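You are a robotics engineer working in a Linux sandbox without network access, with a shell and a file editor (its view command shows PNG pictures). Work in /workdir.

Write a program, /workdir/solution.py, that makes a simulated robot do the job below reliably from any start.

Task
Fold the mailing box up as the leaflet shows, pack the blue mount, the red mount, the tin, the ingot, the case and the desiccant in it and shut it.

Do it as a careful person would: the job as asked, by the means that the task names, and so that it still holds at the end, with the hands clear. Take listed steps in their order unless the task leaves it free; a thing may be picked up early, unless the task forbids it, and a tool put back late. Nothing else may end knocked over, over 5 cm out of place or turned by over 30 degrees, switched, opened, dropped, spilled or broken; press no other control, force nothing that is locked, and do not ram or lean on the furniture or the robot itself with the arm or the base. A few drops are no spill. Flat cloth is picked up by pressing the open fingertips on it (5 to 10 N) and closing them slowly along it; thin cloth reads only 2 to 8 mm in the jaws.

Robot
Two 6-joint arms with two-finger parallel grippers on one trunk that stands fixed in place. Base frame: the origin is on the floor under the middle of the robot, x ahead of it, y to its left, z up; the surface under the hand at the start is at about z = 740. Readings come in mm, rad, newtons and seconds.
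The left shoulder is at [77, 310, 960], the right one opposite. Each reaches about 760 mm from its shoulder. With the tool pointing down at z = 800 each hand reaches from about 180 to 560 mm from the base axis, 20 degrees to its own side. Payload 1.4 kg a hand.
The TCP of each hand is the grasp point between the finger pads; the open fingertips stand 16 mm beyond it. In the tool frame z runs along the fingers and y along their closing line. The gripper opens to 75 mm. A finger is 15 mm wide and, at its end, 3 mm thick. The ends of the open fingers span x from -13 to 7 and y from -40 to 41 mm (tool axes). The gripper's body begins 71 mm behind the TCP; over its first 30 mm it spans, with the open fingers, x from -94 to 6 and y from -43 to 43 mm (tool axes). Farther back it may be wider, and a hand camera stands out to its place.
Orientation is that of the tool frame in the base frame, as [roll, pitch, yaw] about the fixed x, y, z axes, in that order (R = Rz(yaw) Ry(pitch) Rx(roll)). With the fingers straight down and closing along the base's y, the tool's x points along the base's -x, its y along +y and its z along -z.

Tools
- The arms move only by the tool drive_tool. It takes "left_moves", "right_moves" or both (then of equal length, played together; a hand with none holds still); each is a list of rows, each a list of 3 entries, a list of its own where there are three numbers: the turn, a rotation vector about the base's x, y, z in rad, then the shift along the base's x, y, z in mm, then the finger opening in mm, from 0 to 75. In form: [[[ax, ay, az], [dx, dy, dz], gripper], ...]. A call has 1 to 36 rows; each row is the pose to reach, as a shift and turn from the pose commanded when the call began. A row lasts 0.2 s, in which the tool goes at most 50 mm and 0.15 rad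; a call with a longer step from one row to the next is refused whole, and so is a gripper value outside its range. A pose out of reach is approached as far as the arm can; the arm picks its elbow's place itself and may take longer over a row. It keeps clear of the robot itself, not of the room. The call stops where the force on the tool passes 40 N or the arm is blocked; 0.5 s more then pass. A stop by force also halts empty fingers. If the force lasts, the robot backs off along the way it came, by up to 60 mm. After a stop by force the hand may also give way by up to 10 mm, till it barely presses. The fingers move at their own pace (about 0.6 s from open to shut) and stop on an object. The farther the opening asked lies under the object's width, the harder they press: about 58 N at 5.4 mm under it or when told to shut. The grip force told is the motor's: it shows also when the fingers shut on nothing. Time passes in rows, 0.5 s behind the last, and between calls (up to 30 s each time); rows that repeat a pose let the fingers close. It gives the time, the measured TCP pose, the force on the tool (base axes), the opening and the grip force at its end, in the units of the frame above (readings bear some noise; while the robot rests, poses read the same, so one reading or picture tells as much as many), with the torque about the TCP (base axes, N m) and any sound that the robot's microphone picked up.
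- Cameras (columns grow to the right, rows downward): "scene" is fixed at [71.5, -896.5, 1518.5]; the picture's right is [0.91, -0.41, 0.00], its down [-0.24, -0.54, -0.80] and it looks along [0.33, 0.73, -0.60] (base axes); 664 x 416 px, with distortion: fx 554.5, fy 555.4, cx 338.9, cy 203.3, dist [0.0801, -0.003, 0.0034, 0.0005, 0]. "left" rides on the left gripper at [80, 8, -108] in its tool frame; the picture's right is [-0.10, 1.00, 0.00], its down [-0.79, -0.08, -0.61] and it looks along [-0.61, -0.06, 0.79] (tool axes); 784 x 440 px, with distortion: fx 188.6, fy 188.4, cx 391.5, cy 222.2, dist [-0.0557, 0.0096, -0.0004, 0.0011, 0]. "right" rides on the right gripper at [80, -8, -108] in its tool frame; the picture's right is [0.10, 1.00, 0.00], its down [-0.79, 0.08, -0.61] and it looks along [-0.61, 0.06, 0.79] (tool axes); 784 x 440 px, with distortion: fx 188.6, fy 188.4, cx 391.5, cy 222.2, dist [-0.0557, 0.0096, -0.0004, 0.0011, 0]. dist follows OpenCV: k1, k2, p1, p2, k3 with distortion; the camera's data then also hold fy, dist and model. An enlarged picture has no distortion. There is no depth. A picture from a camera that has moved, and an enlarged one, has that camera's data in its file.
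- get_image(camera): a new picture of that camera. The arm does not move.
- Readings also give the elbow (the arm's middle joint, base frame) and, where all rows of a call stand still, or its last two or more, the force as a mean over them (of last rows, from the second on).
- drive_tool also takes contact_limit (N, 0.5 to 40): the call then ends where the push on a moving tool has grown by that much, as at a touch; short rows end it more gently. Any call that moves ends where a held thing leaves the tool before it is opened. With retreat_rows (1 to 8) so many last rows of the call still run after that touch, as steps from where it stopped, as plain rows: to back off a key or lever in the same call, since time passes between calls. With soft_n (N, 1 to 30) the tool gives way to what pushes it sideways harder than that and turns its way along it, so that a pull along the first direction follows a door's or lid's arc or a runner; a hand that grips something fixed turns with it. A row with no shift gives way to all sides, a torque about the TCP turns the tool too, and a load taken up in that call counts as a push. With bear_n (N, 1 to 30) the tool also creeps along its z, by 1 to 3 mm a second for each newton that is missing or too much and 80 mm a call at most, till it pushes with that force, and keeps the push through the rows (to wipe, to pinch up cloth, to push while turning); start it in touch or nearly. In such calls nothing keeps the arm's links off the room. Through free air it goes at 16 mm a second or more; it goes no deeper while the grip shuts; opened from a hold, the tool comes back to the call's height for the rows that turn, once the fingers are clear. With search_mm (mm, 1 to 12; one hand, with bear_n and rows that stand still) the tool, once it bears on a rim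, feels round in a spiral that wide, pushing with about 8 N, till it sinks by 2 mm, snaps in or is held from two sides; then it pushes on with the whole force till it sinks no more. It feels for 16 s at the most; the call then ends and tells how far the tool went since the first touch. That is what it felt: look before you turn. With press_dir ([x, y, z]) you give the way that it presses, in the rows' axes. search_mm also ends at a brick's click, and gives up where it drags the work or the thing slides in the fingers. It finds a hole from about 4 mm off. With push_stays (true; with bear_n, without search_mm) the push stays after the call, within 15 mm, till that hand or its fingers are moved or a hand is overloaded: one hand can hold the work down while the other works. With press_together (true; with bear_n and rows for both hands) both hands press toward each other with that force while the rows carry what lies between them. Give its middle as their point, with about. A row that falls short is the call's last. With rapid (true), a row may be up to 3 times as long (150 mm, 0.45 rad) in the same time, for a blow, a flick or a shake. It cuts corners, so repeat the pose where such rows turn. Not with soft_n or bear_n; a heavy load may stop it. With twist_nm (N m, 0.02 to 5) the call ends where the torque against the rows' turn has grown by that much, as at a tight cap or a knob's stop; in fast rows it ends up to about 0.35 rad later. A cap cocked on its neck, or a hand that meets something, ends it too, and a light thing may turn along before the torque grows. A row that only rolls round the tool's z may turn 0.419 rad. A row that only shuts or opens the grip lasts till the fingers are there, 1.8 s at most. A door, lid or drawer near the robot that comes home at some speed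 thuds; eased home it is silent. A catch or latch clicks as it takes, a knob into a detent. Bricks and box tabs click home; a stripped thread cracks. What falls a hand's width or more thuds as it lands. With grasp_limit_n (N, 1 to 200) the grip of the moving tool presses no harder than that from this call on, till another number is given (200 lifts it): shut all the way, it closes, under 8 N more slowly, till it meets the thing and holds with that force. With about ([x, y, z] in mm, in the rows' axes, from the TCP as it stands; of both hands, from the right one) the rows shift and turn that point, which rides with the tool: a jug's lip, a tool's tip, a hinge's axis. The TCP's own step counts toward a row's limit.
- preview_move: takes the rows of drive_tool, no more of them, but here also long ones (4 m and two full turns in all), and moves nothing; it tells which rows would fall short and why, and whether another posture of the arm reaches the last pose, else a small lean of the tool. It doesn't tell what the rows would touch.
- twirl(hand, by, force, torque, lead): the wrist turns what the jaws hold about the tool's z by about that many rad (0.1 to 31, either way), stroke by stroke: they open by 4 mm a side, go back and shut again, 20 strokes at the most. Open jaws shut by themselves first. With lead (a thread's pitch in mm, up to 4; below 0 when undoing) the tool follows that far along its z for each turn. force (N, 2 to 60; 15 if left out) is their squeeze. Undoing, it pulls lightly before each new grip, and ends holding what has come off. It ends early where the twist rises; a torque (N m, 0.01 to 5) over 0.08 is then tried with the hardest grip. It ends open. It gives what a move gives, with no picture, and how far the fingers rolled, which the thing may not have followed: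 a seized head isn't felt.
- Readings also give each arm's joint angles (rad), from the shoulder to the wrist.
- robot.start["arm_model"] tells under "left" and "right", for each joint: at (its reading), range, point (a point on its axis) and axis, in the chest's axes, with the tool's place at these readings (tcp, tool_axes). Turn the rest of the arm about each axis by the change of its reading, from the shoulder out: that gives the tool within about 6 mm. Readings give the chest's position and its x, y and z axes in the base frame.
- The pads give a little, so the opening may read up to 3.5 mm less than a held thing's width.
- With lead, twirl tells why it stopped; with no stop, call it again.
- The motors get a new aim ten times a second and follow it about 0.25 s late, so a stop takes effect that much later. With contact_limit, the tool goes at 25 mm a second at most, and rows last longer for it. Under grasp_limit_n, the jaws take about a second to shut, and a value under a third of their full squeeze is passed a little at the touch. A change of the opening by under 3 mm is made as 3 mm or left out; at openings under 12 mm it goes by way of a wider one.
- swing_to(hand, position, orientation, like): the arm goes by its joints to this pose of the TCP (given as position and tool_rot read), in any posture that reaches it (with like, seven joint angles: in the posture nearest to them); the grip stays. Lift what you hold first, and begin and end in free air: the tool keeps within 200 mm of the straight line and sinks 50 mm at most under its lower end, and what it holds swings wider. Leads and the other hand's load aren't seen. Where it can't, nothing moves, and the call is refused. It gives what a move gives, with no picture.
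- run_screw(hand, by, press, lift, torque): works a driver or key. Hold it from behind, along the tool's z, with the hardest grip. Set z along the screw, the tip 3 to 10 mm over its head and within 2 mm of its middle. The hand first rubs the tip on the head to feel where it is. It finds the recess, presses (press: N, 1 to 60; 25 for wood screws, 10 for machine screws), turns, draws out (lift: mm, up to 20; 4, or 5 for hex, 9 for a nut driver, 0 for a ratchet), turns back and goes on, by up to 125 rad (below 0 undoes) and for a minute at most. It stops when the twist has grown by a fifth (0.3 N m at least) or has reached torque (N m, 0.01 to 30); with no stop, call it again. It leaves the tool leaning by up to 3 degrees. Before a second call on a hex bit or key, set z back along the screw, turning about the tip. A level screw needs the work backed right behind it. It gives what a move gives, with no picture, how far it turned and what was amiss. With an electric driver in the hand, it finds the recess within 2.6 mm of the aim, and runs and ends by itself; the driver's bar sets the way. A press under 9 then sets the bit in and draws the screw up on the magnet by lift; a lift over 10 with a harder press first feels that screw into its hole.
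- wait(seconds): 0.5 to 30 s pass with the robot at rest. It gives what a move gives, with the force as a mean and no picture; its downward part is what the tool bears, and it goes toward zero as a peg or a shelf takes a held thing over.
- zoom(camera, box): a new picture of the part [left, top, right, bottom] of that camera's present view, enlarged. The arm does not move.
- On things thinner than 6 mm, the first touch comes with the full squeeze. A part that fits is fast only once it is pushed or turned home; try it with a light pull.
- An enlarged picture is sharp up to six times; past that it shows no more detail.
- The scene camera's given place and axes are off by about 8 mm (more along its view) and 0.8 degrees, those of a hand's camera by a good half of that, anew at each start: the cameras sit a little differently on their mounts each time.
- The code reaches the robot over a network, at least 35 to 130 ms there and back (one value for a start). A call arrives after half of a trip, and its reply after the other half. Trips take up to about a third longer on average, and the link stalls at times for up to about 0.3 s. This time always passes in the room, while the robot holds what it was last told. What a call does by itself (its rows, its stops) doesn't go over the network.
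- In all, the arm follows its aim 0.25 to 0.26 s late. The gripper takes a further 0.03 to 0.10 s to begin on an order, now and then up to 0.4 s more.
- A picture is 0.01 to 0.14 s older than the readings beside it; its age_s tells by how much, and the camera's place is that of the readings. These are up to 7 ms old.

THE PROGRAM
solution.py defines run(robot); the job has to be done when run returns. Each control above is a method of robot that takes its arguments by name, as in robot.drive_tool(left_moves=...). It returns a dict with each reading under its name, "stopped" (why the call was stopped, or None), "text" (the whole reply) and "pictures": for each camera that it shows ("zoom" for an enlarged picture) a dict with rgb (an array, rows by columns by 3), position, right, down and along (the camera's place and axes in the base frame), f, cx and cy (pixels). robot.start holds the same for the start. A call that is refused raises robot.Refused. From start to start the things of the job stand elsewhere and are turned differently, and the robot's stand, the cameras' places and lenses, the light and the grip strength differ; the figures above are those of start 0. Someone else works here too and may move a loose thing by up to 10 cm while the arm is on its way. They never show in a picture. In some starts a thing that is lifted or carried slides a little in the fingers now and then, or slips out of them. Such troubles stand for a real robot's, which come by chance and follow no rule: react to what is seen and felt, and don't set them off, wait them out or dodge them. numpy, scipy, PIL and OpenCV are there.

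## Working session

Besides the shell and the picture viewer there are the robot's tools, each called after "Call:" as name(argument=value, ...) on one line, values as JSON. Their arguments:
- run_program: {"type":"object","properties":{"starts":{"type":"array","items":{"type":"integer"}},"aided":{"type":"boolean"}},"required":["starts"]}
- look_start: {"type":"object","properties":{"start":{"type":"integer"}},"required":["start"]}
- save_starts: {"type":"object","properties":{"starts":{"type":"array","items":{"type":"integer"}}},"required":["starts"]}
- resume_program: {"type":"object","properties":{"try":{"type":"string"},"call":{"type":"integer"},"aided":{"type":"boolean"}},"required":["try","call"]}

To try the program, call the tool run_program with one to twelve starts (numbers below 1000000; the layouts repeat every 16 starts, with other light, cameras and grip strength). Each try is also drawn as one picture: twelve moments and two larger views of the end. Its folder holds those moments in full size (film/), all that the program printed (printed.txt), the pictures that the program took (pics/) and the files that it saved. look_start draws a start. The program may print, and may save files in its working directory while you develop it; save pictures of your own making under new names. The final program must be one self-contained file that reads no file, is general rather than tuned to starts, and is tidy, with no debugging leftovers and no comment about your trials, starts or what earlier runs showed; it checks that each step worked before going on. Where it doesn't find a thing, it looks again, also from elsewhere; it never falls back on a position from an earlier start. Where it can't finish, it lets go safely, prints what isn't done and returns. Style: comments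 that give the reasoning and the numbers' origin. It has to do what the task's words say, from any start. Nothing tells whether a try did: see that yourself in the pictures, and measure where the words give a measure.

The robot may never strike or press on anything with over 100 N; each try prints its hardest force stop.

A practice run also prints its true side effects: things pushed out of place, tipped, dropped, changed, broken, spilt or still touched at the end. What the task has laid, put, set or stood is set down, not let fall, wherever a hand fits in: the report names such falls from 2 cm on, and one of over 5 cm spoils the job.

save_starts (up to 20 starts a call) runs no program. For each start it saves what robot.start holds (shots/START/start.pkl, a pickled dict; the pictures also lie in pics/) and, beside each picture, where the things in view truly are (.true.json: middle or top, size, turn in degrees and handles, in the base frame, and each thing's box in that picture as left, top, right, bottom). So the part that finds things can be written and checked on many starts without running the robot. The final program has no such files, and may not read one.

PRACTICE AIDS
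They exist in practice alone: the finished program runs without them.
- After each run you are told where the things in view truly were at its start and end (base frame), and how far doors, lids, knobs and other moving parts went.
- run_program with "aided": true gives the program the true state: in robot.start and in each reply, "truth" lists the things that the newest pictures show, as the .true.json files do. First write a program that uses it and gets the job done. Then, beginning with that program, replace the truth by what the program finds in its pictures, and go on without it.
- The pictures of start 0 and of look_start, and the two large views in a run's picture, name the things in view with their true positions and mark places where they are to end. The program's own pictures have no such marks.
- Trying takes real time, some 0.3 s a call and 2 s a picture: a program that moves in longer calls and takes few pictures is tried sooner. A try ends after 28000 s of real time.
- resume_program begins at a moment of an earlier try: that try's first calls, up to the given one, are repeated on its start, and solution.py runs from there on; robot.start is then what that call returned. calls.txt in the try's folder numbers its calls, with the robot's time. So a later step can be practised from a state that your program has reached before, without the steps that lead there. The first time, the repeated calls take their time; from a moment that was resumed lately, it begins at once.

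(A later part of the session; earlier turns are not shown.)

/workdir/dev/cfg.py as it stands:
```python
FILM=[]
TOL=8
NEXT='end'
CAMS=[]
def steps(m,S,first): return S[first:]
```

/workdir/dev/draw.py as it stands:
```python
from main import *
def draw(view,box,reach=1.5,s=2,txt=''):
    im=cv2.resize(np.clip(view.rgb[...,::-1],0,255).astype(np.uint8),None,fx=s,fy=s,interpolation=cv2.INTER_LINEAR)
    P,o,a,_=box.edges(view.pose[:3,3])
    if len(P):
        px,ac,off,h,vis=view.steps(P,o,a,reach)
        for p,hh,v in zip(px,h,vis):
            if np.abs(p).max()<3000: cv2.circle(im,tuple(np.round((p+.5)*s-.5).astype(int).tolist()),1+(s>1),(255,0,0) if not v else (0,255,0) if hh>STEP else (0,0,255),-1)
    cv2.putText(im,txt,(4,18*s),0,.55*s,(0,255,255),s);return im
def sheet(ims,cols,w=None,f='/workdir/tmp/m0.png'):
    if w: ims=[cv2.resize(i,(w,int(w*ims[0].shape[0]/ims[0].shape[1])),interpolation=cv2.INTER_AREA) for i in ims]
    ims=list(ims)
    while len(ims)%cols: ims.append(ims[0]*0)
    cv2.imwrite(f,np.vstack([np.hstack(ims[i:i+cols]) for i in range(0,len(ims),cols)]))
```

```bash
cd /workdir; cat src/g_fold.py
```

```text
# ---------------------------------------------------------------- ways to handle card

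def spring_back(top):
    """The angle that a crease keeps when it has been held at `top` for 5 s; measured."""
    return (top - 13) / 1.5


def pinch(name, along, out, slant, flip):
    """The tool on the flat blank with a panel between its fingers, which come from its free edge.

    `along` and `out` place the fingertips from the hinge's middle. `slant` turns the tool in the
    panel's plane, and `flip` (1 or -1) tells to which side the camera stands.
    """
    panel = PANELS[name]
    way = -(cos(slant) * panel.out + sin(slant) * panel.along)
    return put(pointing(way, flip * np.cross(Z, way)), panel.hinge + along * panel.along + out * panel.out)


def repeat(job, what, hinges, done, act, tries=4):
    """Acts and looks till a step is done."""
    for _ in range(tries):
        if done():
            return
        try:
            act()
        except Failed:
            job.let_go()
            job.look(*hinges, wide=True)
        else:
            job.look(*hinges)
    if not done():
        raise Failed(what)


def drag(job, way):
    """Shifts the flat blank under a lightly pressed fingertip. It can't be turned like that."""
    rig, arm, start = job.rig, job.left, job.box.pose
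    middle, goal = apply(start, (0, 0, CARD)), shift(*way) @ start
    leans = [put(upright(180, lean, 180), middle) for lean in (0, 10, 20, 30)]
    press = inv(start) @ next((pose for pose in leans if arm.solve(shift(0, 0, 60) @ pose)[1] < 1), leans[-1])
    job.approach(arm, shift(0, 0, 15) @ press, 0)
    rig.move(arm, [press, press], push=[None, -6 * Z], mm=6)
    pull = 2.5 * unit(way @ start[:3, :3])  # against the friction of card on wood
    rig.move(arm, inv(start) @ goal @ press, push=pull - 6 * Z, mm=12)
    rig.move(arm, shift(0, 0, 30) @ rig.where(arm), mm=15)
    job.settle(goal)


def bring(job, goal, mm, degrees):
    """Sees to it that the box is near a pose; it is carried there by a side that is up."""
    def there():
        far, angle = gap(job.box.pose, goal)
        return far < mm and np.degrees(angle) < degrees

    def act():
        if job.box.angles['near side'] > 60:
            held = grab(job, 'near side', -10, 24, 0, 1)
        elif gap(job.box.pose, goal)[0] > mm:
            return drag(job, goal[:3, 3] - job.box.pose[:3, 3])
        else:
            held = grab(job, 'far side', 10, 24, -20, -1)
        carry(job, held, goal)
        release(job, job.left, held)

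    repeat(job, 'the box could not be brought to its place', [], there, act, 5)


def carry(job, held, goal):
    """Moves the box over the table by the panel that the left hand holds at the pose `held`."""
    job.rig.move(job.left, [held, inv(job.box.pose) @ goal @ held], mm=15, rad=0.06)
    job.settle(goal)


def clamp(job, arm, poses, opening=0):
    """Shuts the fingers on a panel. Card reads about 1.4 mm, nothing reads 0."""
    job.rig.move(arm, poses, opening, rest=3)
    if arm.width < 0.5:
        raise Failed('no card is in the fingers')


def release(job, arm, pose):
    job.rig.move(arm, pose, 25, rest=1)
    job.rig.move(arm, pose @ shift(0, 0, -50))


def fork(job, name, flip):
    """Bends up a panel that lies too flat to be pinched.

    The outer finger slides over the table against the panel's edge. The inner one comes down on
    the card inside the crease, and its friction bears the squeeze. The hand then leans about
    the inner finger, and the outer one takes the edge up with it.
    """
    rig, arm, panel = job.rig, job.left, PANELS[name]
    angle = max(job.box.angles[name], 0)
    job.forks += 1
    first, along = ((-4.2, 10), (-3.5, 0), (-5, 18))[job.forks % 3]
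    first, top = (first, 22) if angle < 7 else (-1, 27)
    edge = panel.hinge + along * panel.along + panel.length * cos(angle) * panel.out - CARD / 2 * Z
    outer, inner = finger(-flip * 37.5), finger(flip * 37.5)

    def tool(lean, place, point):
        return put((folded(name, {name: 90 + lean}) @ pinch(name, 0, 0, 0, flip))[:3, :3], place, point)

    job.approach(arm, tool(-8, edge + 7 * panel.out + (15 + panel.length * sin(angle)) * Z, outer), 75)
    way = [tool(-8, edge + out * panel.out, outer) for out in (7, 7, -6)]
    rig.move(arm, way, push=[None, -3 * Z, -3 * Z - panel.out], point=outer, mm=8)
    pivot = rig.tip(arm, outer) * (1, 1, 0) - 75 * panel.out + CARD * Z
    force = -21 * Z - 7 * panel.out
    rig.move(arm, [tool(first - 1, pivot, inner), tool(first, pivot, inner)], push=[force / 5, force], point=inner,
             mm=10, rad=0.04)
    rig.grip(arm, panel.length * cos(angle) - 6, 0, grasp_limit_n=13)
    width = arm.width
    inner = finger(flip * width / 2)
    pivot += (75 - width) / 2 * panel.out
    rig.move(arm, tool(top, pivot, inner), push=-18 * Z - 2.5 * panel.out, point=inner, rad=0.08)
    job.w = (width, arm.width, first, along)
    rig.wait(3)
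    job.box.angles[name] = angle + 14
    job.w += (arm.width,)
    inner = finger(flip * arm.width / 2)
    pivot = rig.tip(arm, inner) * (1, 1, 0) + CARD * Z
    rig.move(arm, tool(top, pivot + 4 * Z, inner), [arm.width + 6], point=inner, mm=25, grasp_limit_n=200)
    rig.move(arm, [tool(top / 2, pivot + height * Z, inner) for height in (15, 60)], 75)


def scoop(job, name, along, slant, flip):
    """Pinches a half raised panel from above: the closing outer finger stands it upright.

    Gives how far from the hinge the fingertips hold it.
    """
    rig, arm, panel = job.rig, job.left, PANELS[name]
    angle, low = job.box.angles[name], 7.5 * sin(abs(slant))
    reach, rise = panel.length * cos(angle), panel.length * sin(angle) - CARD / 2
    tool = folded(name, {name: 90}) @ pinch(name, along, 0, slant, flip)

    def at(out, height):
        return shift(*(out * panel.out + (height + low - CARD / 2) * Z)) @ tool

    job.approach(arm, at(reach / 2, rise + 20), reach + 16)
    rig.move(arm, at(reach / 2, CARD), push=-2 * Z, mm=12)
    # The hand rises as it shuts, so that the panel's edge stays at one height on the finger.
    widths = [share * reach for share in (1, 0.75, 0.5, 0.3)]
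    edges = [panel.length * unit(np.array([width, rise])) for width in widths]
    way = [at(out - width / 2, height - rise + 0.5) for (out, height), width in zip(edges, widths)]
    clamp(job, arm, way + [at(8, edges[-1][1] - rise + 3.5)] * 2, widths + [0, 0])
    return rig.tip(arm)[2] - CARD / 2


def grab(job, name, along, out, slant, flip):
    """Pinches a panel that stands more or less upright; gives the tool's pose."""
    held = folded(name, {name: min(90, job.box.angles[name] + 4)}) @ pinch(name, along, out, slant, flip)
    job.approach(job.left, held @ shift(0, 0, -55), 30)
    job.rig.move(job.left, held, mm=20)
    clamp(job, job.left, held)
    return held


def stand_up(job, side, along, slant, flip, lean_at, end_at):
    """One move toward raising a side, as its present angle allows.

    It is leant far inward at the box pose `lean_at`, since it springs back by 60 degrees.
    """
    rig, arm, name = job.rig, job.left, side + ' side'
    if job.box.angles[name] < 29:
        fork(job, name, flip)
        return
    if job.box.angles[name] < 58:
        out = scoop(job, name, along, slant, flip)
    else:
        out = PANELS[name].length - 26
        grab(job, name, along, out, slant, flip)

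    def at(angle):
        return folded(name, {name: angle}) @ pinch(name, along, out, slant, flip)

    top = 149
    carry(job, at(90), lean_at)
    rig.move(arm, [at(a) for a in np.linspace(90, top, 5)], push=-2 * Z, rad=0.08)
    rig.wait(6)
    rest = spring_back(top)
    # The ears slide off the walls' edges meanwhile, and stay bent outward a little.
    job.box.angles.update({name: rest, side + ' front ear': -9, side + ' back ear': -9})
    rig.move(arm, [at(a) for a in np.linspace(top, rest + 6, 5)[1:]], push=-Z, rad=0.1)
    carry(job, at(rest + 6), end_at)
    release(job, arm, at(rest + 6))


def hold(job, arm, place, R, force):
    """Holds the box down with the shut fingers of one hand."""
    pose = put(R, (*place, CARD))
    job.approach(arm, shift(0, 0, 15) @ pose, 0)
    job.rig.move(arm, [pose, pose], push=[-2 * Z, -force * Z], mm=8)


def unhold(job, arm):
    job.rig.move(arm, shift(0, 0, 30) @ job.rig.where(arm), mm=20)


def bend(job, name, grip, first, top, angles=None):
    """Pinches a panel that stands free and turns it about its crease to `top`.

    Where the wrist can't lie along the panel, the fingers come at the angle `first`, and turn the
    panel that far as they shut. `angles` are those that other hinges are to have meanwhile.
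    """
    rig, arm, now = job.rig, job.left, job.box.angles[name]

    def at(angle):
        return folded(name, {**job.box.angles, **(angles or {}), name: angle}) @ pinch(name, *grip)

    first = max(now, first)
    over = shift(*0.7 * (apply(at(now), TIP) - apply(at(first), TIP))) @ at(first)
    job.approach(arm, over @ shift(0, 0, -50), 40)
    rig.move(arm, over, mm=20)
    clamp(job, arm, at(first))
    rig.move(arm, [at(a) for a in np.linspace(first, top, 9)[1:]], rad=0.12)
    rig.wait(5)
    job.box.angles[name] = rest = spring_back(top)
    rig.move(arm, [at(a) for a in np.linspace(top, max(rest, first), 4)[1:]], rad=0.13)
    release(job, arm, at(max(rest, first)))


def turn_ear(job, side, end):
    """Turns an ear inward from above. The wrist's roll does not reach a straight front ear."""
    s, flip, first = 1 if side == 'far' else -1, *((1, 20) if end == 'front' else (-1, 0))
    stand = {side + ' side': min(86, job.box.angles[side + ' side'] + 4)}
    bend(job, f'{side} {end} ear', (5 * s, 42, 90 * s, flip), first, 147, stand)


def tip_tray(job, wall, held, top):
    """Creases the front or back wall by tipping the tray over it, held by a side."""
    job.rig.move(job.left, [tipped(wall, a) @ held for a in np.linspace(0, top, 7)], push=-2 * Z, rad=0.08)
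    job.rig.wait(4)
    job.rig.move(job.left, [tipped(wall, a) @ held for a in np.linspace(top, 0, 6)[1:]], rad=0.1)


def tipped(wall, angle):
    """The box's tray, tipped up about the hinge of its front or back wall."""
    return inv(folded(wall, {wall: angle}))
```

```bash
cd /workdir; cat src/h_steps.py src/z_run.py
```

```text
# ---------------------------------------------------------------- the leaflet's steps

TRAY = (394, 120)  # where both hands reach the tray well


def lack(job):
    """The shift that the flat blank needs for the left hand to work on its far side."""
    x, y, _ = apply(job.box.pose, (120, 10, 0))
    goal = np.clip(y, 90, 330)
    reach = job.left.points[0, 0] + np.sqrt(445 ** 2 - (goal - job.left.points[0, 1]) ** 2)
    return np.array([np.clip(x, 420, min(reach, job.far - 55)) - x, goal - y, 0])


def fold_far_side(job):
    def act():
        if job.box.angles['far side'] < 58 and np.linalg.norm(lack(job)) > 16:
            drag(job, lack(job) + 10 * unit(lack(job)))
        else:
            stand_up(job, 'far', 20, 0, -1, job.spot(370, 187), job.spot(410, 187))

    job.look()
    repeat(job, 'the far side is not up', ['far side'], lambda: job.box.angles['far side'] > 76, act, 14)


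def fold_near_side(job):
    def act():
        bring(job, job.spot(420, 187), 25, 12)
        stand_up(job, 'near', -40, 30, 1, job.spot(385, 160, 27), job.spot(380, 166))

    repeat(job, 'the near side is not up', ['near side'], lambda: job.box.angles['near side'] > 76, act, 10)


def fold_front_ears(job):
    for side, u, holder in (('near', 60, upright(180, 45, -85)), ('far', -60, upright(155, 45, -100))):
        def act():
            bring(job, job.spot(380, 166), 20, 6)
            hold(job, job.right, (u, -165), holder, 8)
            turn_ear(job, side, 'front')
            unhold(job, job.right)

        name = side + ' front ear'
        repeat(job, f'the {name} is not folded', [name], lambda: job.box.angles[name] > 74, act)


def crease_front_wall(job):
    """Tips the tray over the front wall, which then stands off the table far enough for a finger."""
    def act():
        held = grab(job, 'near side', -35, 22, 32, 1)
        carry(job, held, job.spot(400, 170))
        tip_tray(job, 'front wall', held, 55)
        job.box.angles['front wall'] = spring_back(55)
        carry(job, held, job.spot(*TRAY))
        release(job, job.left, held)

    repeat(job, 'the front wall is not creased', ['front wall'], lambda: job.box.angles['front wall'] > 19, act)


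def astride(v, z, lean, opening, which=1):
    """The right hand with its fingers in line with v, and the leading (1) or trailing one at a place."""
    return put(turn(Y, -8) @ upright(180, lean, -90), (0, v, z), finger(which * opening / 2))


def roll_front_wall(job):
    """One finger lifts the wall, bends its end over the ears and leads that down inside.

    It keeps near the free edge: on a short lever it would push the wall so hard that the ears
    swing in under the inner wall. The other finger comes down outside, so that closing the two
    lays the plies together.
    """
    rig, arm = job.rig, job.right

    def touch(wall, top, inner, out):
        """The v and z of a fingertip that lies on the inner wall's back, `out` from its crease."""
        M = folded('inner wall', {'front wall': wall, 'wall top': top, 'inner wall': inner})
        return apply(M, (0, -141.3 - out, 0))[1:] - (2.5 * max(sin(wall + top + inner), 0), 0)

    def follow(way, mm):  # v, z, lean, opening, and the push along v and z
        rig.move(arm, [astride(*row[:4]) for row in way], [row[3] for row in way],
                 [np.array([0, *row[4:]]) for row in way], finger(way[-1][3] / 2), mm=mm, rad=0.05, rest=2)

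    wall, top = job.box.angles['front wall'], max(job.box.angles['wall top'], 0)
    way = [(*touch(wall - 8 + t * (96 - wall), top + 5 * t, top / 6 + 4 * t, 22 + 9 * t),
            30 - 22 * t, 4 + 42 * t, 3 * t, 0) for t in np.linspace(0, 1, 5)]
    job.approach(arm, astride(way[0][0] - 45, way[0][1], 30, 4), 4)
    follow(way, 10)
    for angle in (12, 25, 42, 60, 78):  # round the wall's top
        if angle > top:
            follow([(*touch(91, angle, 11, 31), 5, 46, 5 * cos(angle + 18), -5.5 * sin(angle + 18))], 6)
    for v, z, *push in ((-50, 43, -0.5, -7), (-52, 36, -0.5, -11), (-57, 28, 0, -13), (-62, 18, 0, -11)):
        follow([(v, z, 0, v + 94, *push)], 6)
        if rig.tip(arm)[2] < 15:
            break
    if rig.tip(arm)[2] > 27:
        raise Failed('the inner wall does not go down')
    rig.move(arm, astride(-83, 6, 0, 0), [8], -6 * Z, mm=3, rest=2)
    rig.move(arm, [astride(-83, z, 0, 0) for z in (6, 20)], 26, mm=8)


def seat_tabs(job):
    """Squeezes the plies together, which brings the tabs over the slots, and strokes them in."""
    rig, arm = job.rig, job.right
    rig.move(arm, [astride(-83, 20, 0, 0)] * 2, [13, 0], rest=2, grasp_limit_n=20)
    rig.move(arm, [astride(-83, z, 0, 0) for z in (19, 7)], push=-10 * Z, mm=3, rest=2, grasp_limit_n=6)
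    rig.move(arm, rig.where(arm), mm=8)  # the push ends before the fingers open
    rig.grip(arm, 25, grasp_limit_n=200)
    rig.move(arm, astride(-83, 80, 0, 0))


def press_wall_top(job, u):
    """Presses the inner wall's tabs into the floor's slots."""
    rig, arm, top = job.rig, job.right, put(upright(270, 8, -130), (u, -82, 52))
    job.approach(arm, shift(0, 0, 10) @ top, 50)
    rig.move(arm, [top] * 3, push=[-3 * Z, -10 * Z, -20 * Z], mm=8, rest=2)
    rig.move(arm, [top, shift(0, 0, 35) @ top], push=[-2 * Z, None])


def fold_front_wall(job):
    rig = job.rig

    def act():
        if job.box.angles['front wall'] < 80:
            bring(job, job.spot(*TRAY), 20, 6)
            hold(job, job.left, (0, 60), upright(175, 36, 90), 18)
            try:
                roll_front_wall(job)
            except Failed:
                job.box.angles.update({'front wall': 48, 'wall top': 50, 'inner wall': 8})
                raise
            job.box.angles.update({'front wall': 90, 'wall top': 81, 'inner wall': 99, 'near side': 89,
                                   'far side': 89, 'near front ear': 90, 'far front ear': 90})
            seat_tabs(job)
            unhold(job, job.left)
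            job.rest(job.left)
        else:
            job.rest(job.left)
            job.approach(job.right, astride(-83, 65, 0, 0), 30)
            rig.move(job.right, astride(-83, 20, 0, 0), mm=15)
            seat_tabs(job)
        for u in (0, -50, 50):  # the middle, then each of the two tabs
            if rig.heard.count('click') < 2:
                press_wall_top(job, u)

    rig.heard = ''
    repeat(job, 'the front wall has not clicked home', ['front wall'],
           lambda: 'click' in rig.heard and job.box.angles['front wall'] > 80, act, 6)


def fold_back_ears(job):
    """The right hand stands against the front wall, so that the tray can't turn with the ear."""
    rig, stopper = job.rig, put(upright(270, 45, -95), (0, -94.5, 18))
    for side in ('near', 'far'):
        def act():
            bring(job, job.spot(*TRAY), 20, 6)
            job.approach(job.right, shift(0, -20, 0) @ stopper, 70)
            rig.move(job.right, stopper, mm=8)
            turn_ear(job, side, 'back')
            rig.move(job.right, shift(0, -25, 7) @ stopper)

        name = side + ' back ear'
        repeat(job, f'the {name} is not folded', [name], lambda: job.box.angles[name] > 74, act)


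def fold_back_wall(job):
    """The wall stays up by a third of the way, and holds the lid off the table."""
    def act():
        bring(job, job.spot(*TRAY), 20, 6)
        held = grab(job, 'near side', 35, 24, -18, 1)
        carry(job, held, job.spot(400, 95, 10))
        tip_tray(job, 'back wall', held, 84)
        job.box.angles['back wall'] = 30
        carry(job, held, job.spot(405, 70))
        release(job, job.left, held)

    repeat(job, 'the back wall is not folded', ['back wall'], lambda: job.box.angles['back wall'] > 20, act)


def fold_wings(job):
    """The wrist's range takes a wing half of the way; a second grip takes it past square."""
    ways = {'near wing': ((job.spot(405, 70), (48, 28, 65, -1), 30, 105), (job.spot(405, 40, 13), (48, 28, 68, 1), 80, 157)),
            'far wing': ((job.spot(405, 40, 13), (48, 28, 90, -1), 0, 98), (job.spot(405, 40, 13), (35, 22, 40, 1), 75, 157))}
    for name, (start, finish) in ways.items():
        def act():
            place, *way = start if job.box.angles[name] < 40 else finish
            bring(job, place, 15, 4)
            bend(job, name, *way)

        repeat(job, f'the {name} is not folded', ['back wall', name], lambda: job.box.angles[name] > 86, act, 6)


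def fold_flap(job):
    """The flap is only folded square: it is its spring that holds the lid shut."""
    def act():
        bring(job, job.spot(405, 40, 13), 25, 14)
        bend(job, 'flap', (0, 17, -15, -1), 0, 94)

    repeat(job, 'the flap is not folded', ['back wall', 'flap'], lambda: job.box.angles['flap'] > 40, act)


def inside(job, item, pose, margin=0):
    """Whether an item stands where neither the walls nor the lid's wings and flap will meet it."""
    u, v, _ = apply(inv(job.box.pose), item.rim(pose)).T
    return min(89 - np.abs(u).max(), v.min() + 66, 80 - v.max()) > margin


def slot_for(job, item):
    """The item's slot, shifted if what is packed already leaves no room there for the fingers."""
    def worth(way):
        pose = job.box.pose @ rigid(turn(Z, yaw), (u + way[0], v + way[1], CARD))
        space = min([other.distance(item.rim(pose)).min() for other in job.items if other.packed] + [12])
        return space - 0.4 * np.hypot(*way) - 99 * (not inside(job, item, pose, 6)), pose

    u, v, yaw = item.slot
    return max(map(worth, itertools.product(range(-18, 19, 3), repeat=2)), key=lambda pair: pair[0])[1]


def pack_item(job, item):
    """Brings an item to its slot, by way of a handier place if it can't be taken well for that."""
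    def best(choices):
        return max(((plan_grasp(job, item, goals)[0], goals) for goals in choices), key=lambda pair: pair[0])

    wanted, leeway = [9, -5], 14  # merits under which it is set aside first; how far off it may stand
    for _ in range(10):
        slot = slot_for(job, item)
        merit, goals = best([alike(item, slot)])
        if wanted and merit < wanted[0]:
            barred = grid(MAP_X, MAP_Y, TABLE)[..., 1] > job.box.pose[1, 3] - 175
            other, places = best([[], *parking(job, item, barred)])
            if other > merit + 4:
                if transfer(job, item, places):
                    wanted.pop(0)
                else:
                    survey(job)
                continue
        if transfer(job, item, goals):
            item.pose, quality = item.match(job.look(arm=job.right), *slot[:2, 3], CARD)
            say('PLACED', item.name, apply(inv(job.box.pose), item.pose[:3, 3]), apply(inv(job.box.pose), slot[:3, 3]), quality, merit)
            item.packed = quality > 0.4 and inside(job, item, item.pose) and gap(item.pose, slot)[0] < leeway
            if item.packed:
                return
            leeway = np.inf
        survey(job)
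    raise Failed(f'the {item.name} is not packed')


def pack(job):
    bring(job, job.spot(403, 45), 20, 7)
    job.look(arm=job.right)
    for item in job.items:
        if not item.packed:
            pack_item(job, item)


def sweep_lid(job):
    """The left hand brings the lid over, and holds it with the flap well above the front wall.

    While the lid is steep, the fingertip keeps to one spot of it: sliding, it would drag the box.
    """
    rig, wall, lid = job.rig, job.box.angles['back wall'], job.box.angles['lid']

    def behind(wall, lid, opening=75, out=139):
        lean = np.interp(wall + lid, [30, 90, 135, 155], [35, 20, 14, 35])
        place = apply(folded('lid', {'back wall': wall, 'lid': lid}), (0, 134.3 + out, 0))
        return put(turn(Y, -15) @ upright(180, lean, 90), place, finger(opening / 2))

    # The push would shift the box, so the right hand stands against its front wall.
    stopper = astride(-91.5, 25, 45, 0)
    job.approach(job.right, shift(0, -25, 5) @ stopper, 0)
    rig.move(job.right, stopper, mm=8)
    job.approach(job.left, behind(wall, lid) @ shift(0, 18, -65), 75)
    way = [behind(a, lid) for a in np.linspace(wall, 90, 7)]
    rig.move(job.left, [way[0] @ shift(0, 18, 0)] + way, mm=22)
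    rig.move(job.left, [behind(88, a) for a in np.linspace(lid, max(lid, 50), 7)[1:]], push=-Z, mm=22)
    rig.move(job.left, [behind(88, 60, 50, 120), behind(88, 67, 0, 100)], [50, 0], -Z, finger(0), mm=8)
    job.box.angles.update({'back wall': 88, 'lid': 67})


def tuck_flap(job):
    """A fingertip folds the flap under and draws it down; the pad's friction is ample for that.

    The other finger hovers over the lid, which it would hold down if the first one slid.
    """
    rig, arm, trailing = job.rig, job.right, finger(-37.5)

    def on_flap(lid, flap, out, lean):
        _, v, z = apply(folded('flap', {'back wall': 88, 'lid': lid, 'flap': flap}), (0, 297.6 + out, 0))
        return astride(v, z, lean, 75, -1)

    rig.move(arm, [astride(-140, 55, 45, 0), astride(-160, 140, 45, 0)], mm=25)
    rig.move(arm, [shift(0, -10, 25) @ on_flap(67, 53, 16, 38), shift(0, 0, 9) @ on_flap(67, 53, 16, 38)], 75,
             point=trailing, mm=15)
    rig.steer(arm, shift(0, 0, 6) @ on_flap(67, 53, 16, 38))
    rig.steer(arm, shift(0, 0, -2) @ on_flap(70, 56, 16, 38))
    say('IS', rig.tip(arm, trailing))
    # The left hand's shut fingers, set on the table, bear the push from behind.
    brace = put(turn(Y, -8) @ upright(180, 14, 90), (0, 95, 0))
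    rig.move(job.left, [shift(0, 20, 20) @ rig.where(job.left), shift(0, 25, 95) @ brace, shift(0, 15, 12) @ brace,
                        shift(0, 0, 5) @ brace], mm=25)
    rig.steer(job.left, shift(0, 0, 4) @ brace)
    rig.move(job.left, brace, push=-12 * Z, mm=5)
    way = ((70, 58, 16, 18, 0.5), (70, 72, 18, 18, 2.5), (71, 88, 20, 18, 4), (73, 102, 21, 17, 5))
    rig.move(arm, [on_flap(*row[:4]) for row in way], push=[row[4] * Y - 1.5 * Z for row in way], point=trailing, mm=5)
    say('IS', rig.tip(arm, trailing))
    # The flap's edge, some 14 mm under the fingertip, has to pass the inner wall at v = -78.
    for v, z in ((-63, 75), (-64, 66), (-65, 58), (-67, 49)):
        rig.steer(arm, astride(v, z, 15, 75, -1))
        say('IS', rig.tip(arm, trailing))
    rig.move(arm, [astride(-1, 63, 8, 75), astride(-12, 58, 1, 75)], push=[Y - 3 * Z, -3 * Z], point=finger(37.5), mm=5)
    say('IS', rig.tip(arm, trailing))
    press_lid(job)
    rig.move(job.left, [brace, shift(0, 20, 20) @ brace], mm=15)


def press_lid(job):
    """Presses the lid home. On a flap that is outside, it stops 12 mm higher."""
    rig, arm, leading = job.rig, job.right, finger(37.5)
    rig.move(arm, [astride(-45, z, -6, 75) for z in (52, 50)], push=[-2 * Z, -4 * Z], point=leading, mm=6, rest=2)
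    say('PRESS', rig.tip(arm, leading))
    if rig.tip(arm, leading)[2] > 56:
        raise Failed('the lid does not go home')
    rig.wait(6)
    rig.move(arm, shift(0, 0, 30) @ rig.where(arm), mm=8)
    job.box.angles.update({'back wall': 88, 'lid': 92, 'flap': 86, 'near wing': 90, 'far wing': 90,
                           'near back ear': 90, 'far back ear': 90})


def shut(job):
    def lid():
        """180 when the lid lies level; the flap is inside from 166 on."""
        return job.box.angles['back wall'] + job.box.angles['lid']

    def act():
        try:
            if lid() > 166:
                job.rest(job.left)
                job.approach(job.right, astride(-45, 95, -6, 75), 75)
                press_lid(job)
            else:
                sweep_lid(job)
                tuck_flap(job)
        except Failed:
            job.box.angles.update({'back wall': 65, 'lid': 48})  # where it springs back to
            raise

    job.look('back wall', 'lid')
    repeat(job, 'the lid is not shut', ['back wall', 'lid'], lambda: lid() > 172, act, 5)
# ---------------------------------------------------------------- the job

STEPS = [gauge, clear_way, fold_far_side, fold_near_side, fold_front_ears, crease_front_wall,
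         fold_front_wall, fold_back_ears, fold_back_wall, fold_wings, fold_flap, pack, shut]


def do(job, step):
    """Each step goes by what it sees, so it can be begun anew where it has given up."""
    try:
        step(job)
    except Failed:
        job.let_go()
        step(job)


def run(robot):
    job = Job(robot)
    for i, step in enumerate(STEPS):
        try:
            do(job, step)
        except Failed as trouble:
            job.let_go()
            undone = ', '.join(step.__name__.replace('_', ' ') for step in STEPS[i:])
            print(f'Stopped, since {trouble}. Not done: {undone}.')
            break
    else:
        print('The box is folded, packed and shut.')
    for arm in (job.right, job.left):
        with contextlib.suppress(Failed):
            job.rest(arm)
```

```bash
cd /workdir; cat dev/exp.py; cat dev/lk.py; cat dev/sm.sh; ls runs | tail -12; cd dev; python3 lk.py 093_start120:647 093_start143:725
```

```text
"""dev harness: logs, checkpoints, truth comparison"""
import sys,os,glob,pickle,time,traceback,inspect
import main
from main import *
from draw import draw
np.set_printoptions(precision=1,suppress=True,linewidth=200)
import cfg
LOG=open('log.txt','w');FULL=open('full.txt','w');N=[0];T={};NOW={};TM=[0]
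def say(*a): print(f'[{N[0]} {TM[0]:.0f}s]',*a,file=LOG,flush=True)
main.say=say
def who():
    f=sys._getframe(2);o=[]
    while f and len(o)<2:
        if f.f_code.co_filename.endswith(('main.py','cfg.py')) and f.f_code.co_name not in('call','play','move','swing','grip','steer','view','wait','travel','approach','rise','clamp','<listcomp>'): o.append(f.f_code.co_name+(f':{f.f_lineno}' if not o else ''))
        f=f.f_back
    return '<'.join(o)
TRUE={n:'mailing box '+n.replace('near','left').replace('far','right').replace('wing','lid wing').replace('flap','lid flap') for n in HINGES}
_call=Rig.call
def call(s,name,**k):
    try: r=_call(s,name,**k)
    except Failed: N[0]+=1;raise
    print(N[0]+1,name,np.round(s.left.command[:3,3],1),np.round(s.right.command[:3,3],1),np.degrees(s.left.aim+s.left.bias),r['text'] if name!='get_image' else '',file=FULL,flush=True);N[0]+=1;TM[0]=r.get('t',TM[0])
    if 'truth' in r and r.get('pictures'):
        for t in r['truth']: T[t['name']]=t;NOW[t['name']]=t
    if name=='drive_tool':
        a=s.left if 'left_moves' in k else s.right
        ex=[l for l in r['text'].split('\n') if not l.startswith(('t:','left_','right_','chest','left joints','right joints'))]
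        say('   ',who(),a.name[0],'tip',s.tip(a),'lag',s.tip(a)-apply(inv(s.frame)@a.pose(a.aim),TIP),'o',a.width,'F',r[a.name+'_contact_force'],'m',round(a.margin(a.joints)),r['stopped'] or '',*[e[:200] for e in ex])
        if cfg.FILM and any(w in who() for w in cfg.FILM): film(s)
    return r
Rig.call=call
SC={}
def film(s,p=(0,0,20),w=110):
    if not SC: return
    v=SC['v'];c=v.project(apply(s.frame,p)[None])[0][0];c=np.clip(c,[w,w*.62],[663-w,415-w*.62])
    r=s.robot.zoom(camera='scene',box=[int(x) for x in(c[0]-w,c[1]-w*.62,c[0]+w,c[1]+w*.62)]);N[0]+=1
    t={t['name']:t for t in r.get('truth',[])}
    for c in getattr(cfg,'CAMS',[]):
        t.update({t['name']:t for t in s.robot.get_image(camera=c).get('truth',[])});N[0]+=1
    b=t.get('mailing box',{})
    say('      film',{''.join(w[0] for w in n.split()):t[m]['now'] for n,m in TRUE.items() if m in t and abs(t[m]['now'])>1},b.get('centre'),b.get('yaw'))
_track=main.track
def track(views,box,hinges):
    d=pickle.dumps(([(v.picture,v.pose) for v in views],box.pose,dict(box.angles),hinges,dict(NOW)))
    t0=time.process_time();p0=box.place;ok=_track(views,box,hinges);b=NOW.get('mailing box')
    err={n:(round(box.angles[n]),NOW[m]['now']) for n,m in TRUE.items() if m in NOW and (n in hinges or abs(box.angles[n]-NOW[m]['now'])>3)}
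    e=box.place-[*b['centre'][:2],b['yaw']] if b else np.zeros(3)
    say('LOOK',who(),ok,box.place,'moved',box.place-p0,'err',e,'ev',np.array(evidence(views,box)),err or {n:round(box.angles[n]) for n in hinges},f'{time.process_time()-t0:.1f}s')
    os.makedirs('looks',exist_ok=True);open(f'looks/{N[0]:04d}.pkl','wb').write(d);NOW.clear()
    return ok
main.track=track
_vi=View.__init__
def vi(s,p,pose): _vi(s,p,pose);s.picture=p
View.__init__=vi
def wrapf(name,after):
    f=getattr(main,name)
    def g(*a,**k):
        r=f(*a,**k);after(r,*a,**k);return r
    setattr(main,name,g)
wrapf('fit_arm',lambda r,arm,box,s,d,n,f=None: f is not None and say('FIT',arm.name,r,arm.errors,box.place))
wrapf('measure_room',lambda r,job,v: say('ROOM',job.near,job.far,job.leaflet_end,job.offset))
def itemerr(job): return [(i.name[:4],i.pose[:2,3]-T[i.name]['centre'][:2] if i.name in T else i.pose[:2,3],*([] if i.round or i.name not in T else [round(wrap(heading(i.pose[:3,0])-T[i.name]['yaw'],180))])) for i in job.items if i.pose is not None]
wrapf('survey',lambda r,job: say('SURVEY',*itemerr(job)))
wrapf('spy',lambda r,job,item,t: say('SPY',r,[e for e in itemerr(job) if e[0]==item.name[:4]]))
wrapf('transfer',lambda r,job,item,g: say('TRANSFER',item.name,r,item.pose[:3,3]))
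_lg=Job.let_go
def lg(s): say('LETGO');film(s.rig);_lg(s)
Job.let_go=lg
wrapf('fork',lambda r,job,n,*a: say('FORK',n,job.w,round(job.box.angles[n])))
def fi(s,*a):
    Exception.__init__(s,*a);f=sys._getframe(1);o=[]
    while f and len(o)<5: o.append(f'{f.f_code.co_name}:{f.f_lineno}');f=f.f_back
    say('RAISE',str(a[0]).replace('stopped in ','')[:190],*o[1:])
Failed.__init__=fi
Arm.unsure=False
def key(r): return f"{r['t']:.1f}_{r['left_position'][0]:.0f}_{r['right_position'][1]:.0f}"
def run(robot):
    first=0
    if robot.start['t']==0:
        job=Job(robot);p=robot.start['pictures']['scene'];SC['v']=View(p,camera_pose(p));SC['v'].picture=None
    else:
        c=[pickle.load(open(f,'rb')) for f in glob.glob('/workdir/runs/*/ck_*.pkl') if abs(float(f.split('_')[-1][:-4])-robot.start['t'])<cfg.TOL]
        d=min(c,key=lambda d:np.abs(d[0].left.reading[:3,3]-robot.start['left_position']).sum()+np.abs(d[0].right.reading[:3,3]-robot.start['right_position']).sum()+abs(d[5]-robot.start['t']))
        job,name,N[0],sc,t,TM[0]=d;SC.update(sc);T.update(t);job.rig.robot=robot;first=[s.__name__ for s in STEPS].index(name) if name!='end' else len(STEPS)
        for it,new in zip(job.items,make_items()): it.slot=new.slot
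    steps=cfg.steps(main,STEPS,first)
    try:
        for i,step in enumerate(steps+[None]):
            name=step.__name__ if step else (STEPS[STEPS.index(steps[-1])+1].__name__ if steps[-1] in STEPS[:-1] else cfg.NEXT)
            job.rig.robot=None;pickle.dump((job,name,N[0],SC,T,TM[0]),open(f'ck_{name}_{N[0]}_{TM[0]:.1f}.pkl','wb'));job.rig.robot=robot
            say('STEP',name,f'cpu {time.process_time():.0f}')
            if step: do(job,step)
        say('DONE')
    except Exception as e:
        say('FAILED',repr(e),*traceback.format_tb(e.__traceback__)[-4:] if not isinstance(e,Failed) else [f.name+':'+str(f.lineno) for f in traceback.extract_tb(e.__traceback__)]);film(job.rig)
"""lk.py run look...: draws the fit and the truth"""
from off import *
TRUE={n:'mailing box '+n.replace('near','left').replace('far','right').replace('wing','lid wing').replace('flap','lid flap') for n in HINGES}
def load(f):
    vs,pose,ang,hinges,now=pickle.load(open(f,'rb'))
    return [View(p,M) for p,M in vs],Box(pose,ang),hinges,now
if __name__=='__main__':
    ims=[]
    for a in sys.argv[1:]:
        run,n=a.split(':');views,box,hinges,now=load(f'/workdir/runs/{run}/looks/{int(n):04d}.pkl')
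        print('prior',box.place,{k:round(v) for k,v in box.angles.items() if abs(v)>2})
        ok=main.track(views,box,hinges)
        print(ok,box.place,{k:(round(v),now.get(TRUE[k],{}).get('now')) for k,v in box.angles.items() if abs(v)>2 or k in hinges})
        ims+=[draw(v,box,txt=a)[40:700,200:1400] for v in views]
    sheet(ims,2,900)
#!/bin/bash
# sm.sh RUN: troubles of each try
for r in /workdir/runs/$1*; do echo "== $(basename $r) $(tail -1 $r/log.txt | cut -c1-60)"; grep -v '\]     ' $r/log.txt | grep 'RAISE\|STEP\|False\|FAILED\|SURVEY' | sed 's/  */ /g; s/ cpu.*//; s/\[\([0-9]*\) [0-9]*s\]/\1/; s/STEP \(fold_\)\?//; s/SURVEY.*/S/; s/(the readings.*measured one//; s/; the commanded.*measured one//; s/ hand out of reach, approached as far as the arm can://; s/the force on the tool passed its limit/FORCE/; s/ g:58//; s/\(LOOK\|SPY\).*False.*/\1 False/; s/False \[.*/False/' | cut -c1-${2:-130} | head -${3:-45} | tr '\n' '|'; echo; done
091_start0
092_start0
093_start113
093_start120
093_start121
093_start131
093_start135
093_start138
093_start139
093_start140
093_start141
093_start143
prior [404.4  43.8   1. ] {'front wall': 90, 'wall top': 82, 'inner wall': 99, 'back wall': 27, 'flap': 120, 'near side': 89, 'near wing': 87, 'near front ear': 88, 'near back ear': 80, 'far side': 89, 'far wing': 90, 'far front ear': 88, 'far back ear': 84}
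False [404.4  43.8   1. ] {'front wall': (90, 89.5), 'wall top': (82, 80.6), 'inner wall': (99, 98.4), 'back wall': (27, None), 'flap': (120, 52.7), 'near side': (89, 90.4), 'near wing': (87, None), 'near front ear': (88, 89.6), 'near back ear': (80, 85.4), 'far side': (89, 88.7), 'far wing': (90, None), 'far front ear': (88, 89.6), 'far back ear': (84, None)}
prior [403.6  45.8   1.1] {'front wall': 90, 'wall top': 82, 'inner wall': 99, 'back wall': 26, 'flap': 109, 'near side': 90, 'near wing': 90, 'near front ear': 88, 'near back ear': 79, 'far side': 89, 'far wing': 88, 'far front ear': 88, 'far back ear': 84}
False [403.6  45.8   1.1] {'front wall': (90, 89.5), 'wall top': (82, 80.7), 'inner wall': (99, 98.3), 'back wall': (26, None), 'flap': (109, 52.7), 'near side': (90, 90.2), 'near wing': (90, None), 'near front ear': (88, 89.6), 'near back ear': (79, 84.8), 'far side': (89, 88.7), 'far wing': (88, None), 'far front ear': (88, 89.6), 'far back ear': (84, 83.7)}
```

View /workdir/tmp/m0.png

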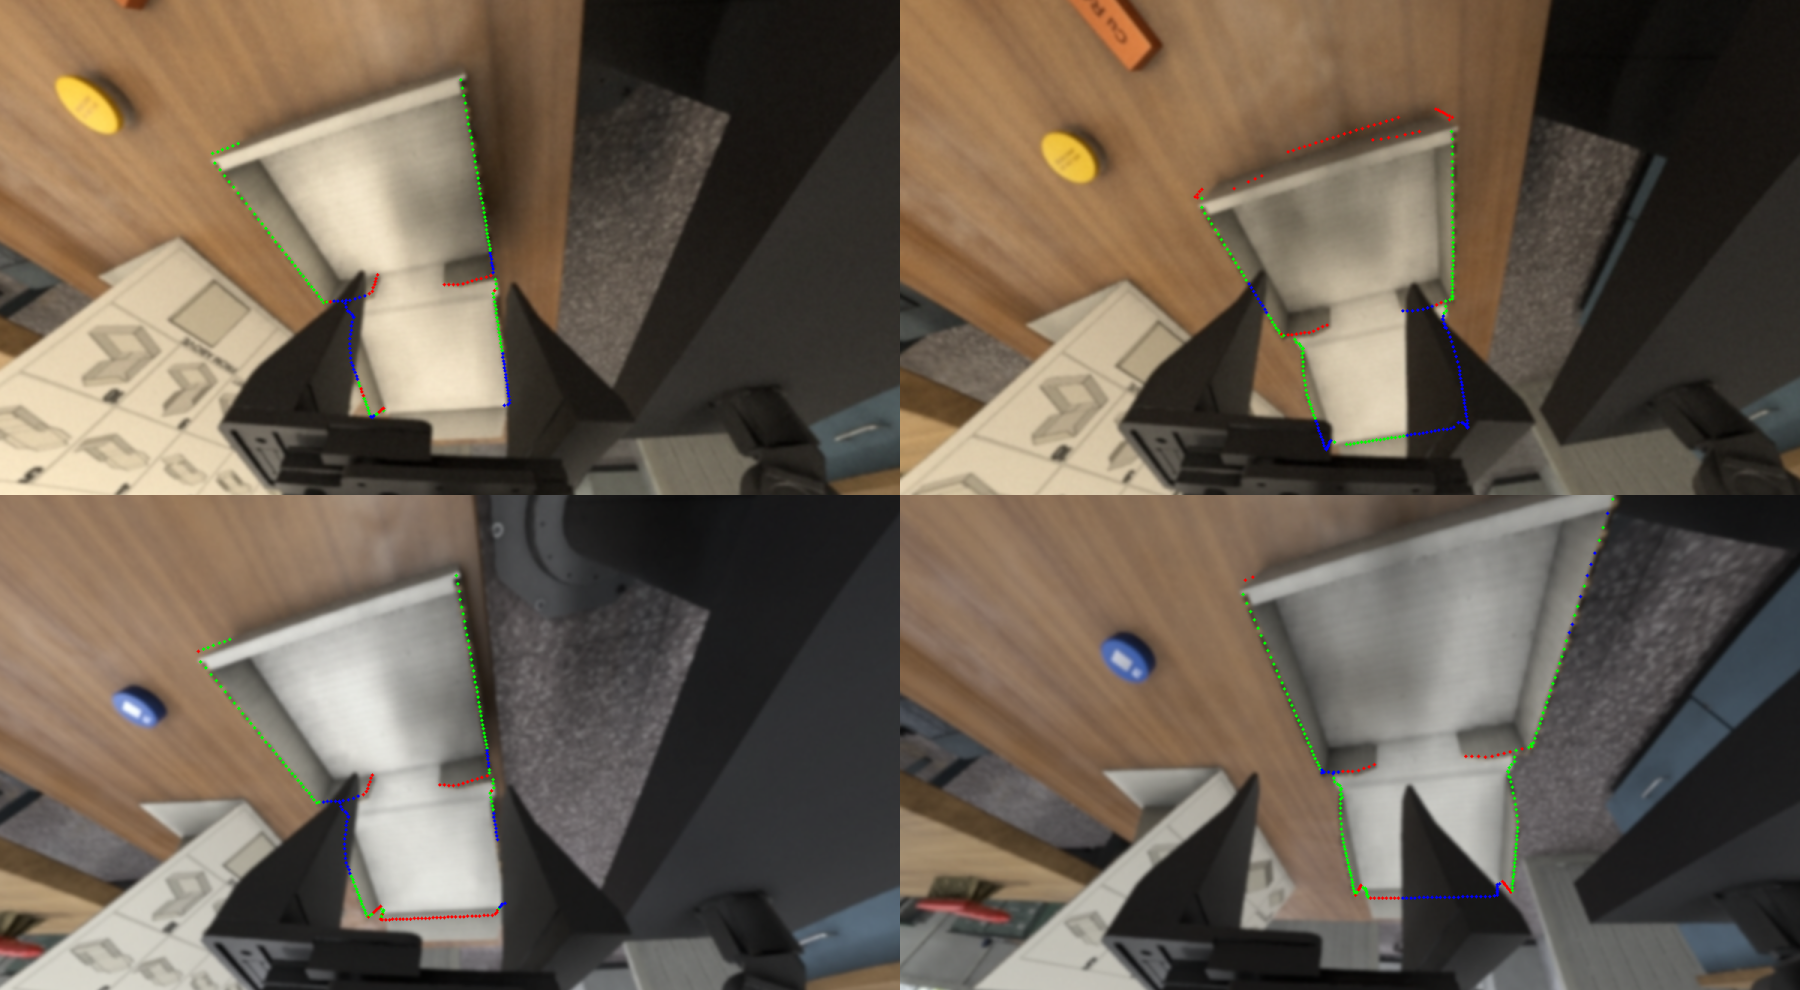

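```bash
cd /workdir; grep -h 'LOOK' runs/093_start120/log.txt | tail -14 | cut -c1-260; cat dev/draw.py dev/off.py
```

```text
[505 878s] LOOK look:931<repeat True [406.6  75.2   1.1] moved [1.6 5.2 1.1] err [-16.4   0.2   0.1] ev [788.4 857. ] {'back wall': (32, 33.7), 'near back ear': (81, 86.4)} 2.1s
[526 923s] LOOK look:931<repeat True [406.1  70.6   0.4] moved [-0.5 -4.6 -0.7] err [-15.9   0.6   0.4] ev [787.3 856. ] {'back wall': (30, 31.6), 'near wing': (57, 56.9), 'near back ear': (81, 85.9)} 2.4s
[540 942s] LOOK look:931<repeat True [407.2  41.   13.1] moved [2.2 1.  0.1] err [-13.8  -1.    0.1] ev [325.9 360. ] {'near back ear': (81, 85.9)} 0.2s
[561 980s] LOOK look:931<repeat True [411.9  43.5  14.3] moved [4.6 2.5 1.3] err [-15.1   0.5   0.3] ev [756.8 805. ] {'back wall': (28, 29.7), 'near wing': (88, 88.3), 'near back ear': (80, 85.7)} 2.5s
[583 1022s] LOOK look:931<repeat True [412.9  44.3  14.3] moved [ 1.   0.7 -0. ] err [-14.1   1.3   0.3] ev [755. 809.] {'back wall': (28, 29.2), 'near back ear': (80, 85.6), 'far wing': (54, 52.4)} 2.3s
[605 1072s] LOOK look:931<repeat True [412.4  41.4  13.5] moved [-0.5 -2.9 -0.8] err [-14.6   0.4   0.5] ev [740.1 787. ] {'back wall': (26, 28.3), 'near back ear': (80, 85.3), 'far wing': (90, 88.6)} 2.2s
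[626 1114s] LOOK look:931<repeat True [416.8  39.1  13.6] moved [ 4.4 -2.3  0.1] err [-14.2   0.1  -0.4] ev [786.8 868. ] {'back wall': (27, 28.7), 'flap': (120, 52.7), 'near back ear': (80, 85.3)} 2.1s
[640 1132s] LOOK look:931<repeat True [404.4  43.8   1. ] moved [ 1.4 -1.2  1. ] err [-14.6  -1.2   0. ] ev [311. 326.] {'near back ear': (80, 85.4)} 0.2s
[647 1146s] LOOK look:931<pack False [404.4  43.8   1. ] moved [0. 0. 0.] err [-14.6  -1.2   0. ] ev [210.9 297. ] {'flap': (120, 52.7), 'near back ear': (80, 85.4)} 0.4s
[653 1153s] LOOK look:931<pack False [404.4  43.8   1. ] moved [0. 0. 0.] err [-14.6  -1.2   0. ] ev [402.6 660. ] {'flap': (120, 52.7), 'near back ear': (80, 85.4)} 0.7s
[659 1160s] LOOK look:931<pack False [404.4  43.8   1. ] moved [0. 0. 0.] err [-14.6  -1.2   0. ] ev [595.3 913. ] {'flap': (120, 52.7), 'near back ear': (80, 85.4)} 0.9s
[666 1167s] LOOK look:931<pack False [404.4  43.8   1. ] moved [0. 0. 0.] err [-14.6  -1.2   0. ] ev [193.8 286. ] {'flap': (120, 52.7), 'near back ear': (80, 85.4)} 0.3s
[672 1174s] LOOK look:931<pack False [404.4  43.8   1. ] moved [0. 0. 0.] err [-14.6  -1.2   0. ] ev [384.9 648. ] {'flap': (120, 52.7), 'near back ear': (80, 85.4)} 0.7s
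[678 1180s] LOOK look:931<pack False [404.4  43.8   1. ] moved [0. 0. 0.] err [-14.6  -1.2   0. ] ev [591.7 910. ] {'flap': (120, 52.7), 'near back ear': (80, 85.4)} 1.2s
from main import *
def draw(view,box,reach=1.5,s=2,txt=''):
    im=cv2.resize(np.clip(view.rgb[...,::-1],0,255).astype(np.uint8),None,fx=s,fy=s,interpolation=cv2.INTER_LINEAR)
    P,o,a,_=box.edges(view.pose[:3,3])
    if len(P):
        px,ac,off,h,vis=view.steps(P,o,a,reach)
        for p,hh,v in zip(px,h,vis):
            if np.abs(p).max()<3000: cv2.circle(im,tuple(np.round((p+.5)*s-.5).astype(int).tolist()),1+(s>1),(255,0,0) if not v else (0,255,0) if hh>STEP else (0,0,255),-1)
    cv2.putText(im,txt,(4,18*s),0,.55*s,(0,255,255),s);return im
def sheet(ims,cols,w=None,f='/workdir/tmp/m0.png'):
    if w: ims=[cv2.resize(i,(w,int(w*ims[0].shape[0]/ims[0].shape[1])),interpolation=cv2.INTER_AREA) for i in ims]
    ims=list(ims)
    while len(ims)%cols: ims.append(ims[0]*0)
    cv2.imwrite(f,np.vstack([np.hstack(ims[i:i+cols]) for i in range(0,len(ims),cols)]))
import sys,glob,pickle,json
sys.path.insert(0,'/workdir/dev')
import main
from main import *
from draw import *
np.set_printoptions(precision=1,suppress=True,linewidth=200)
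def ck(run,name): return pickle.load(open(sorted(glob.glob(f'/workdir/runs/{run}/ck_{name}*.pkl'))[-1],'rb'))
def pic(f):
    p=json.load(open(f[:-4]+'.json'));p['rgb']=cv2.imread(f)[...,::-1];return p
def view_of(arm,f):
    p=pic(f);M=camera_pose(p)@inv(arm.mount);e=arm.errors;arm.errors=0*e;q,m=arm.solve(M);arm.errors=e
    return View(p,arm.eye(q))
```

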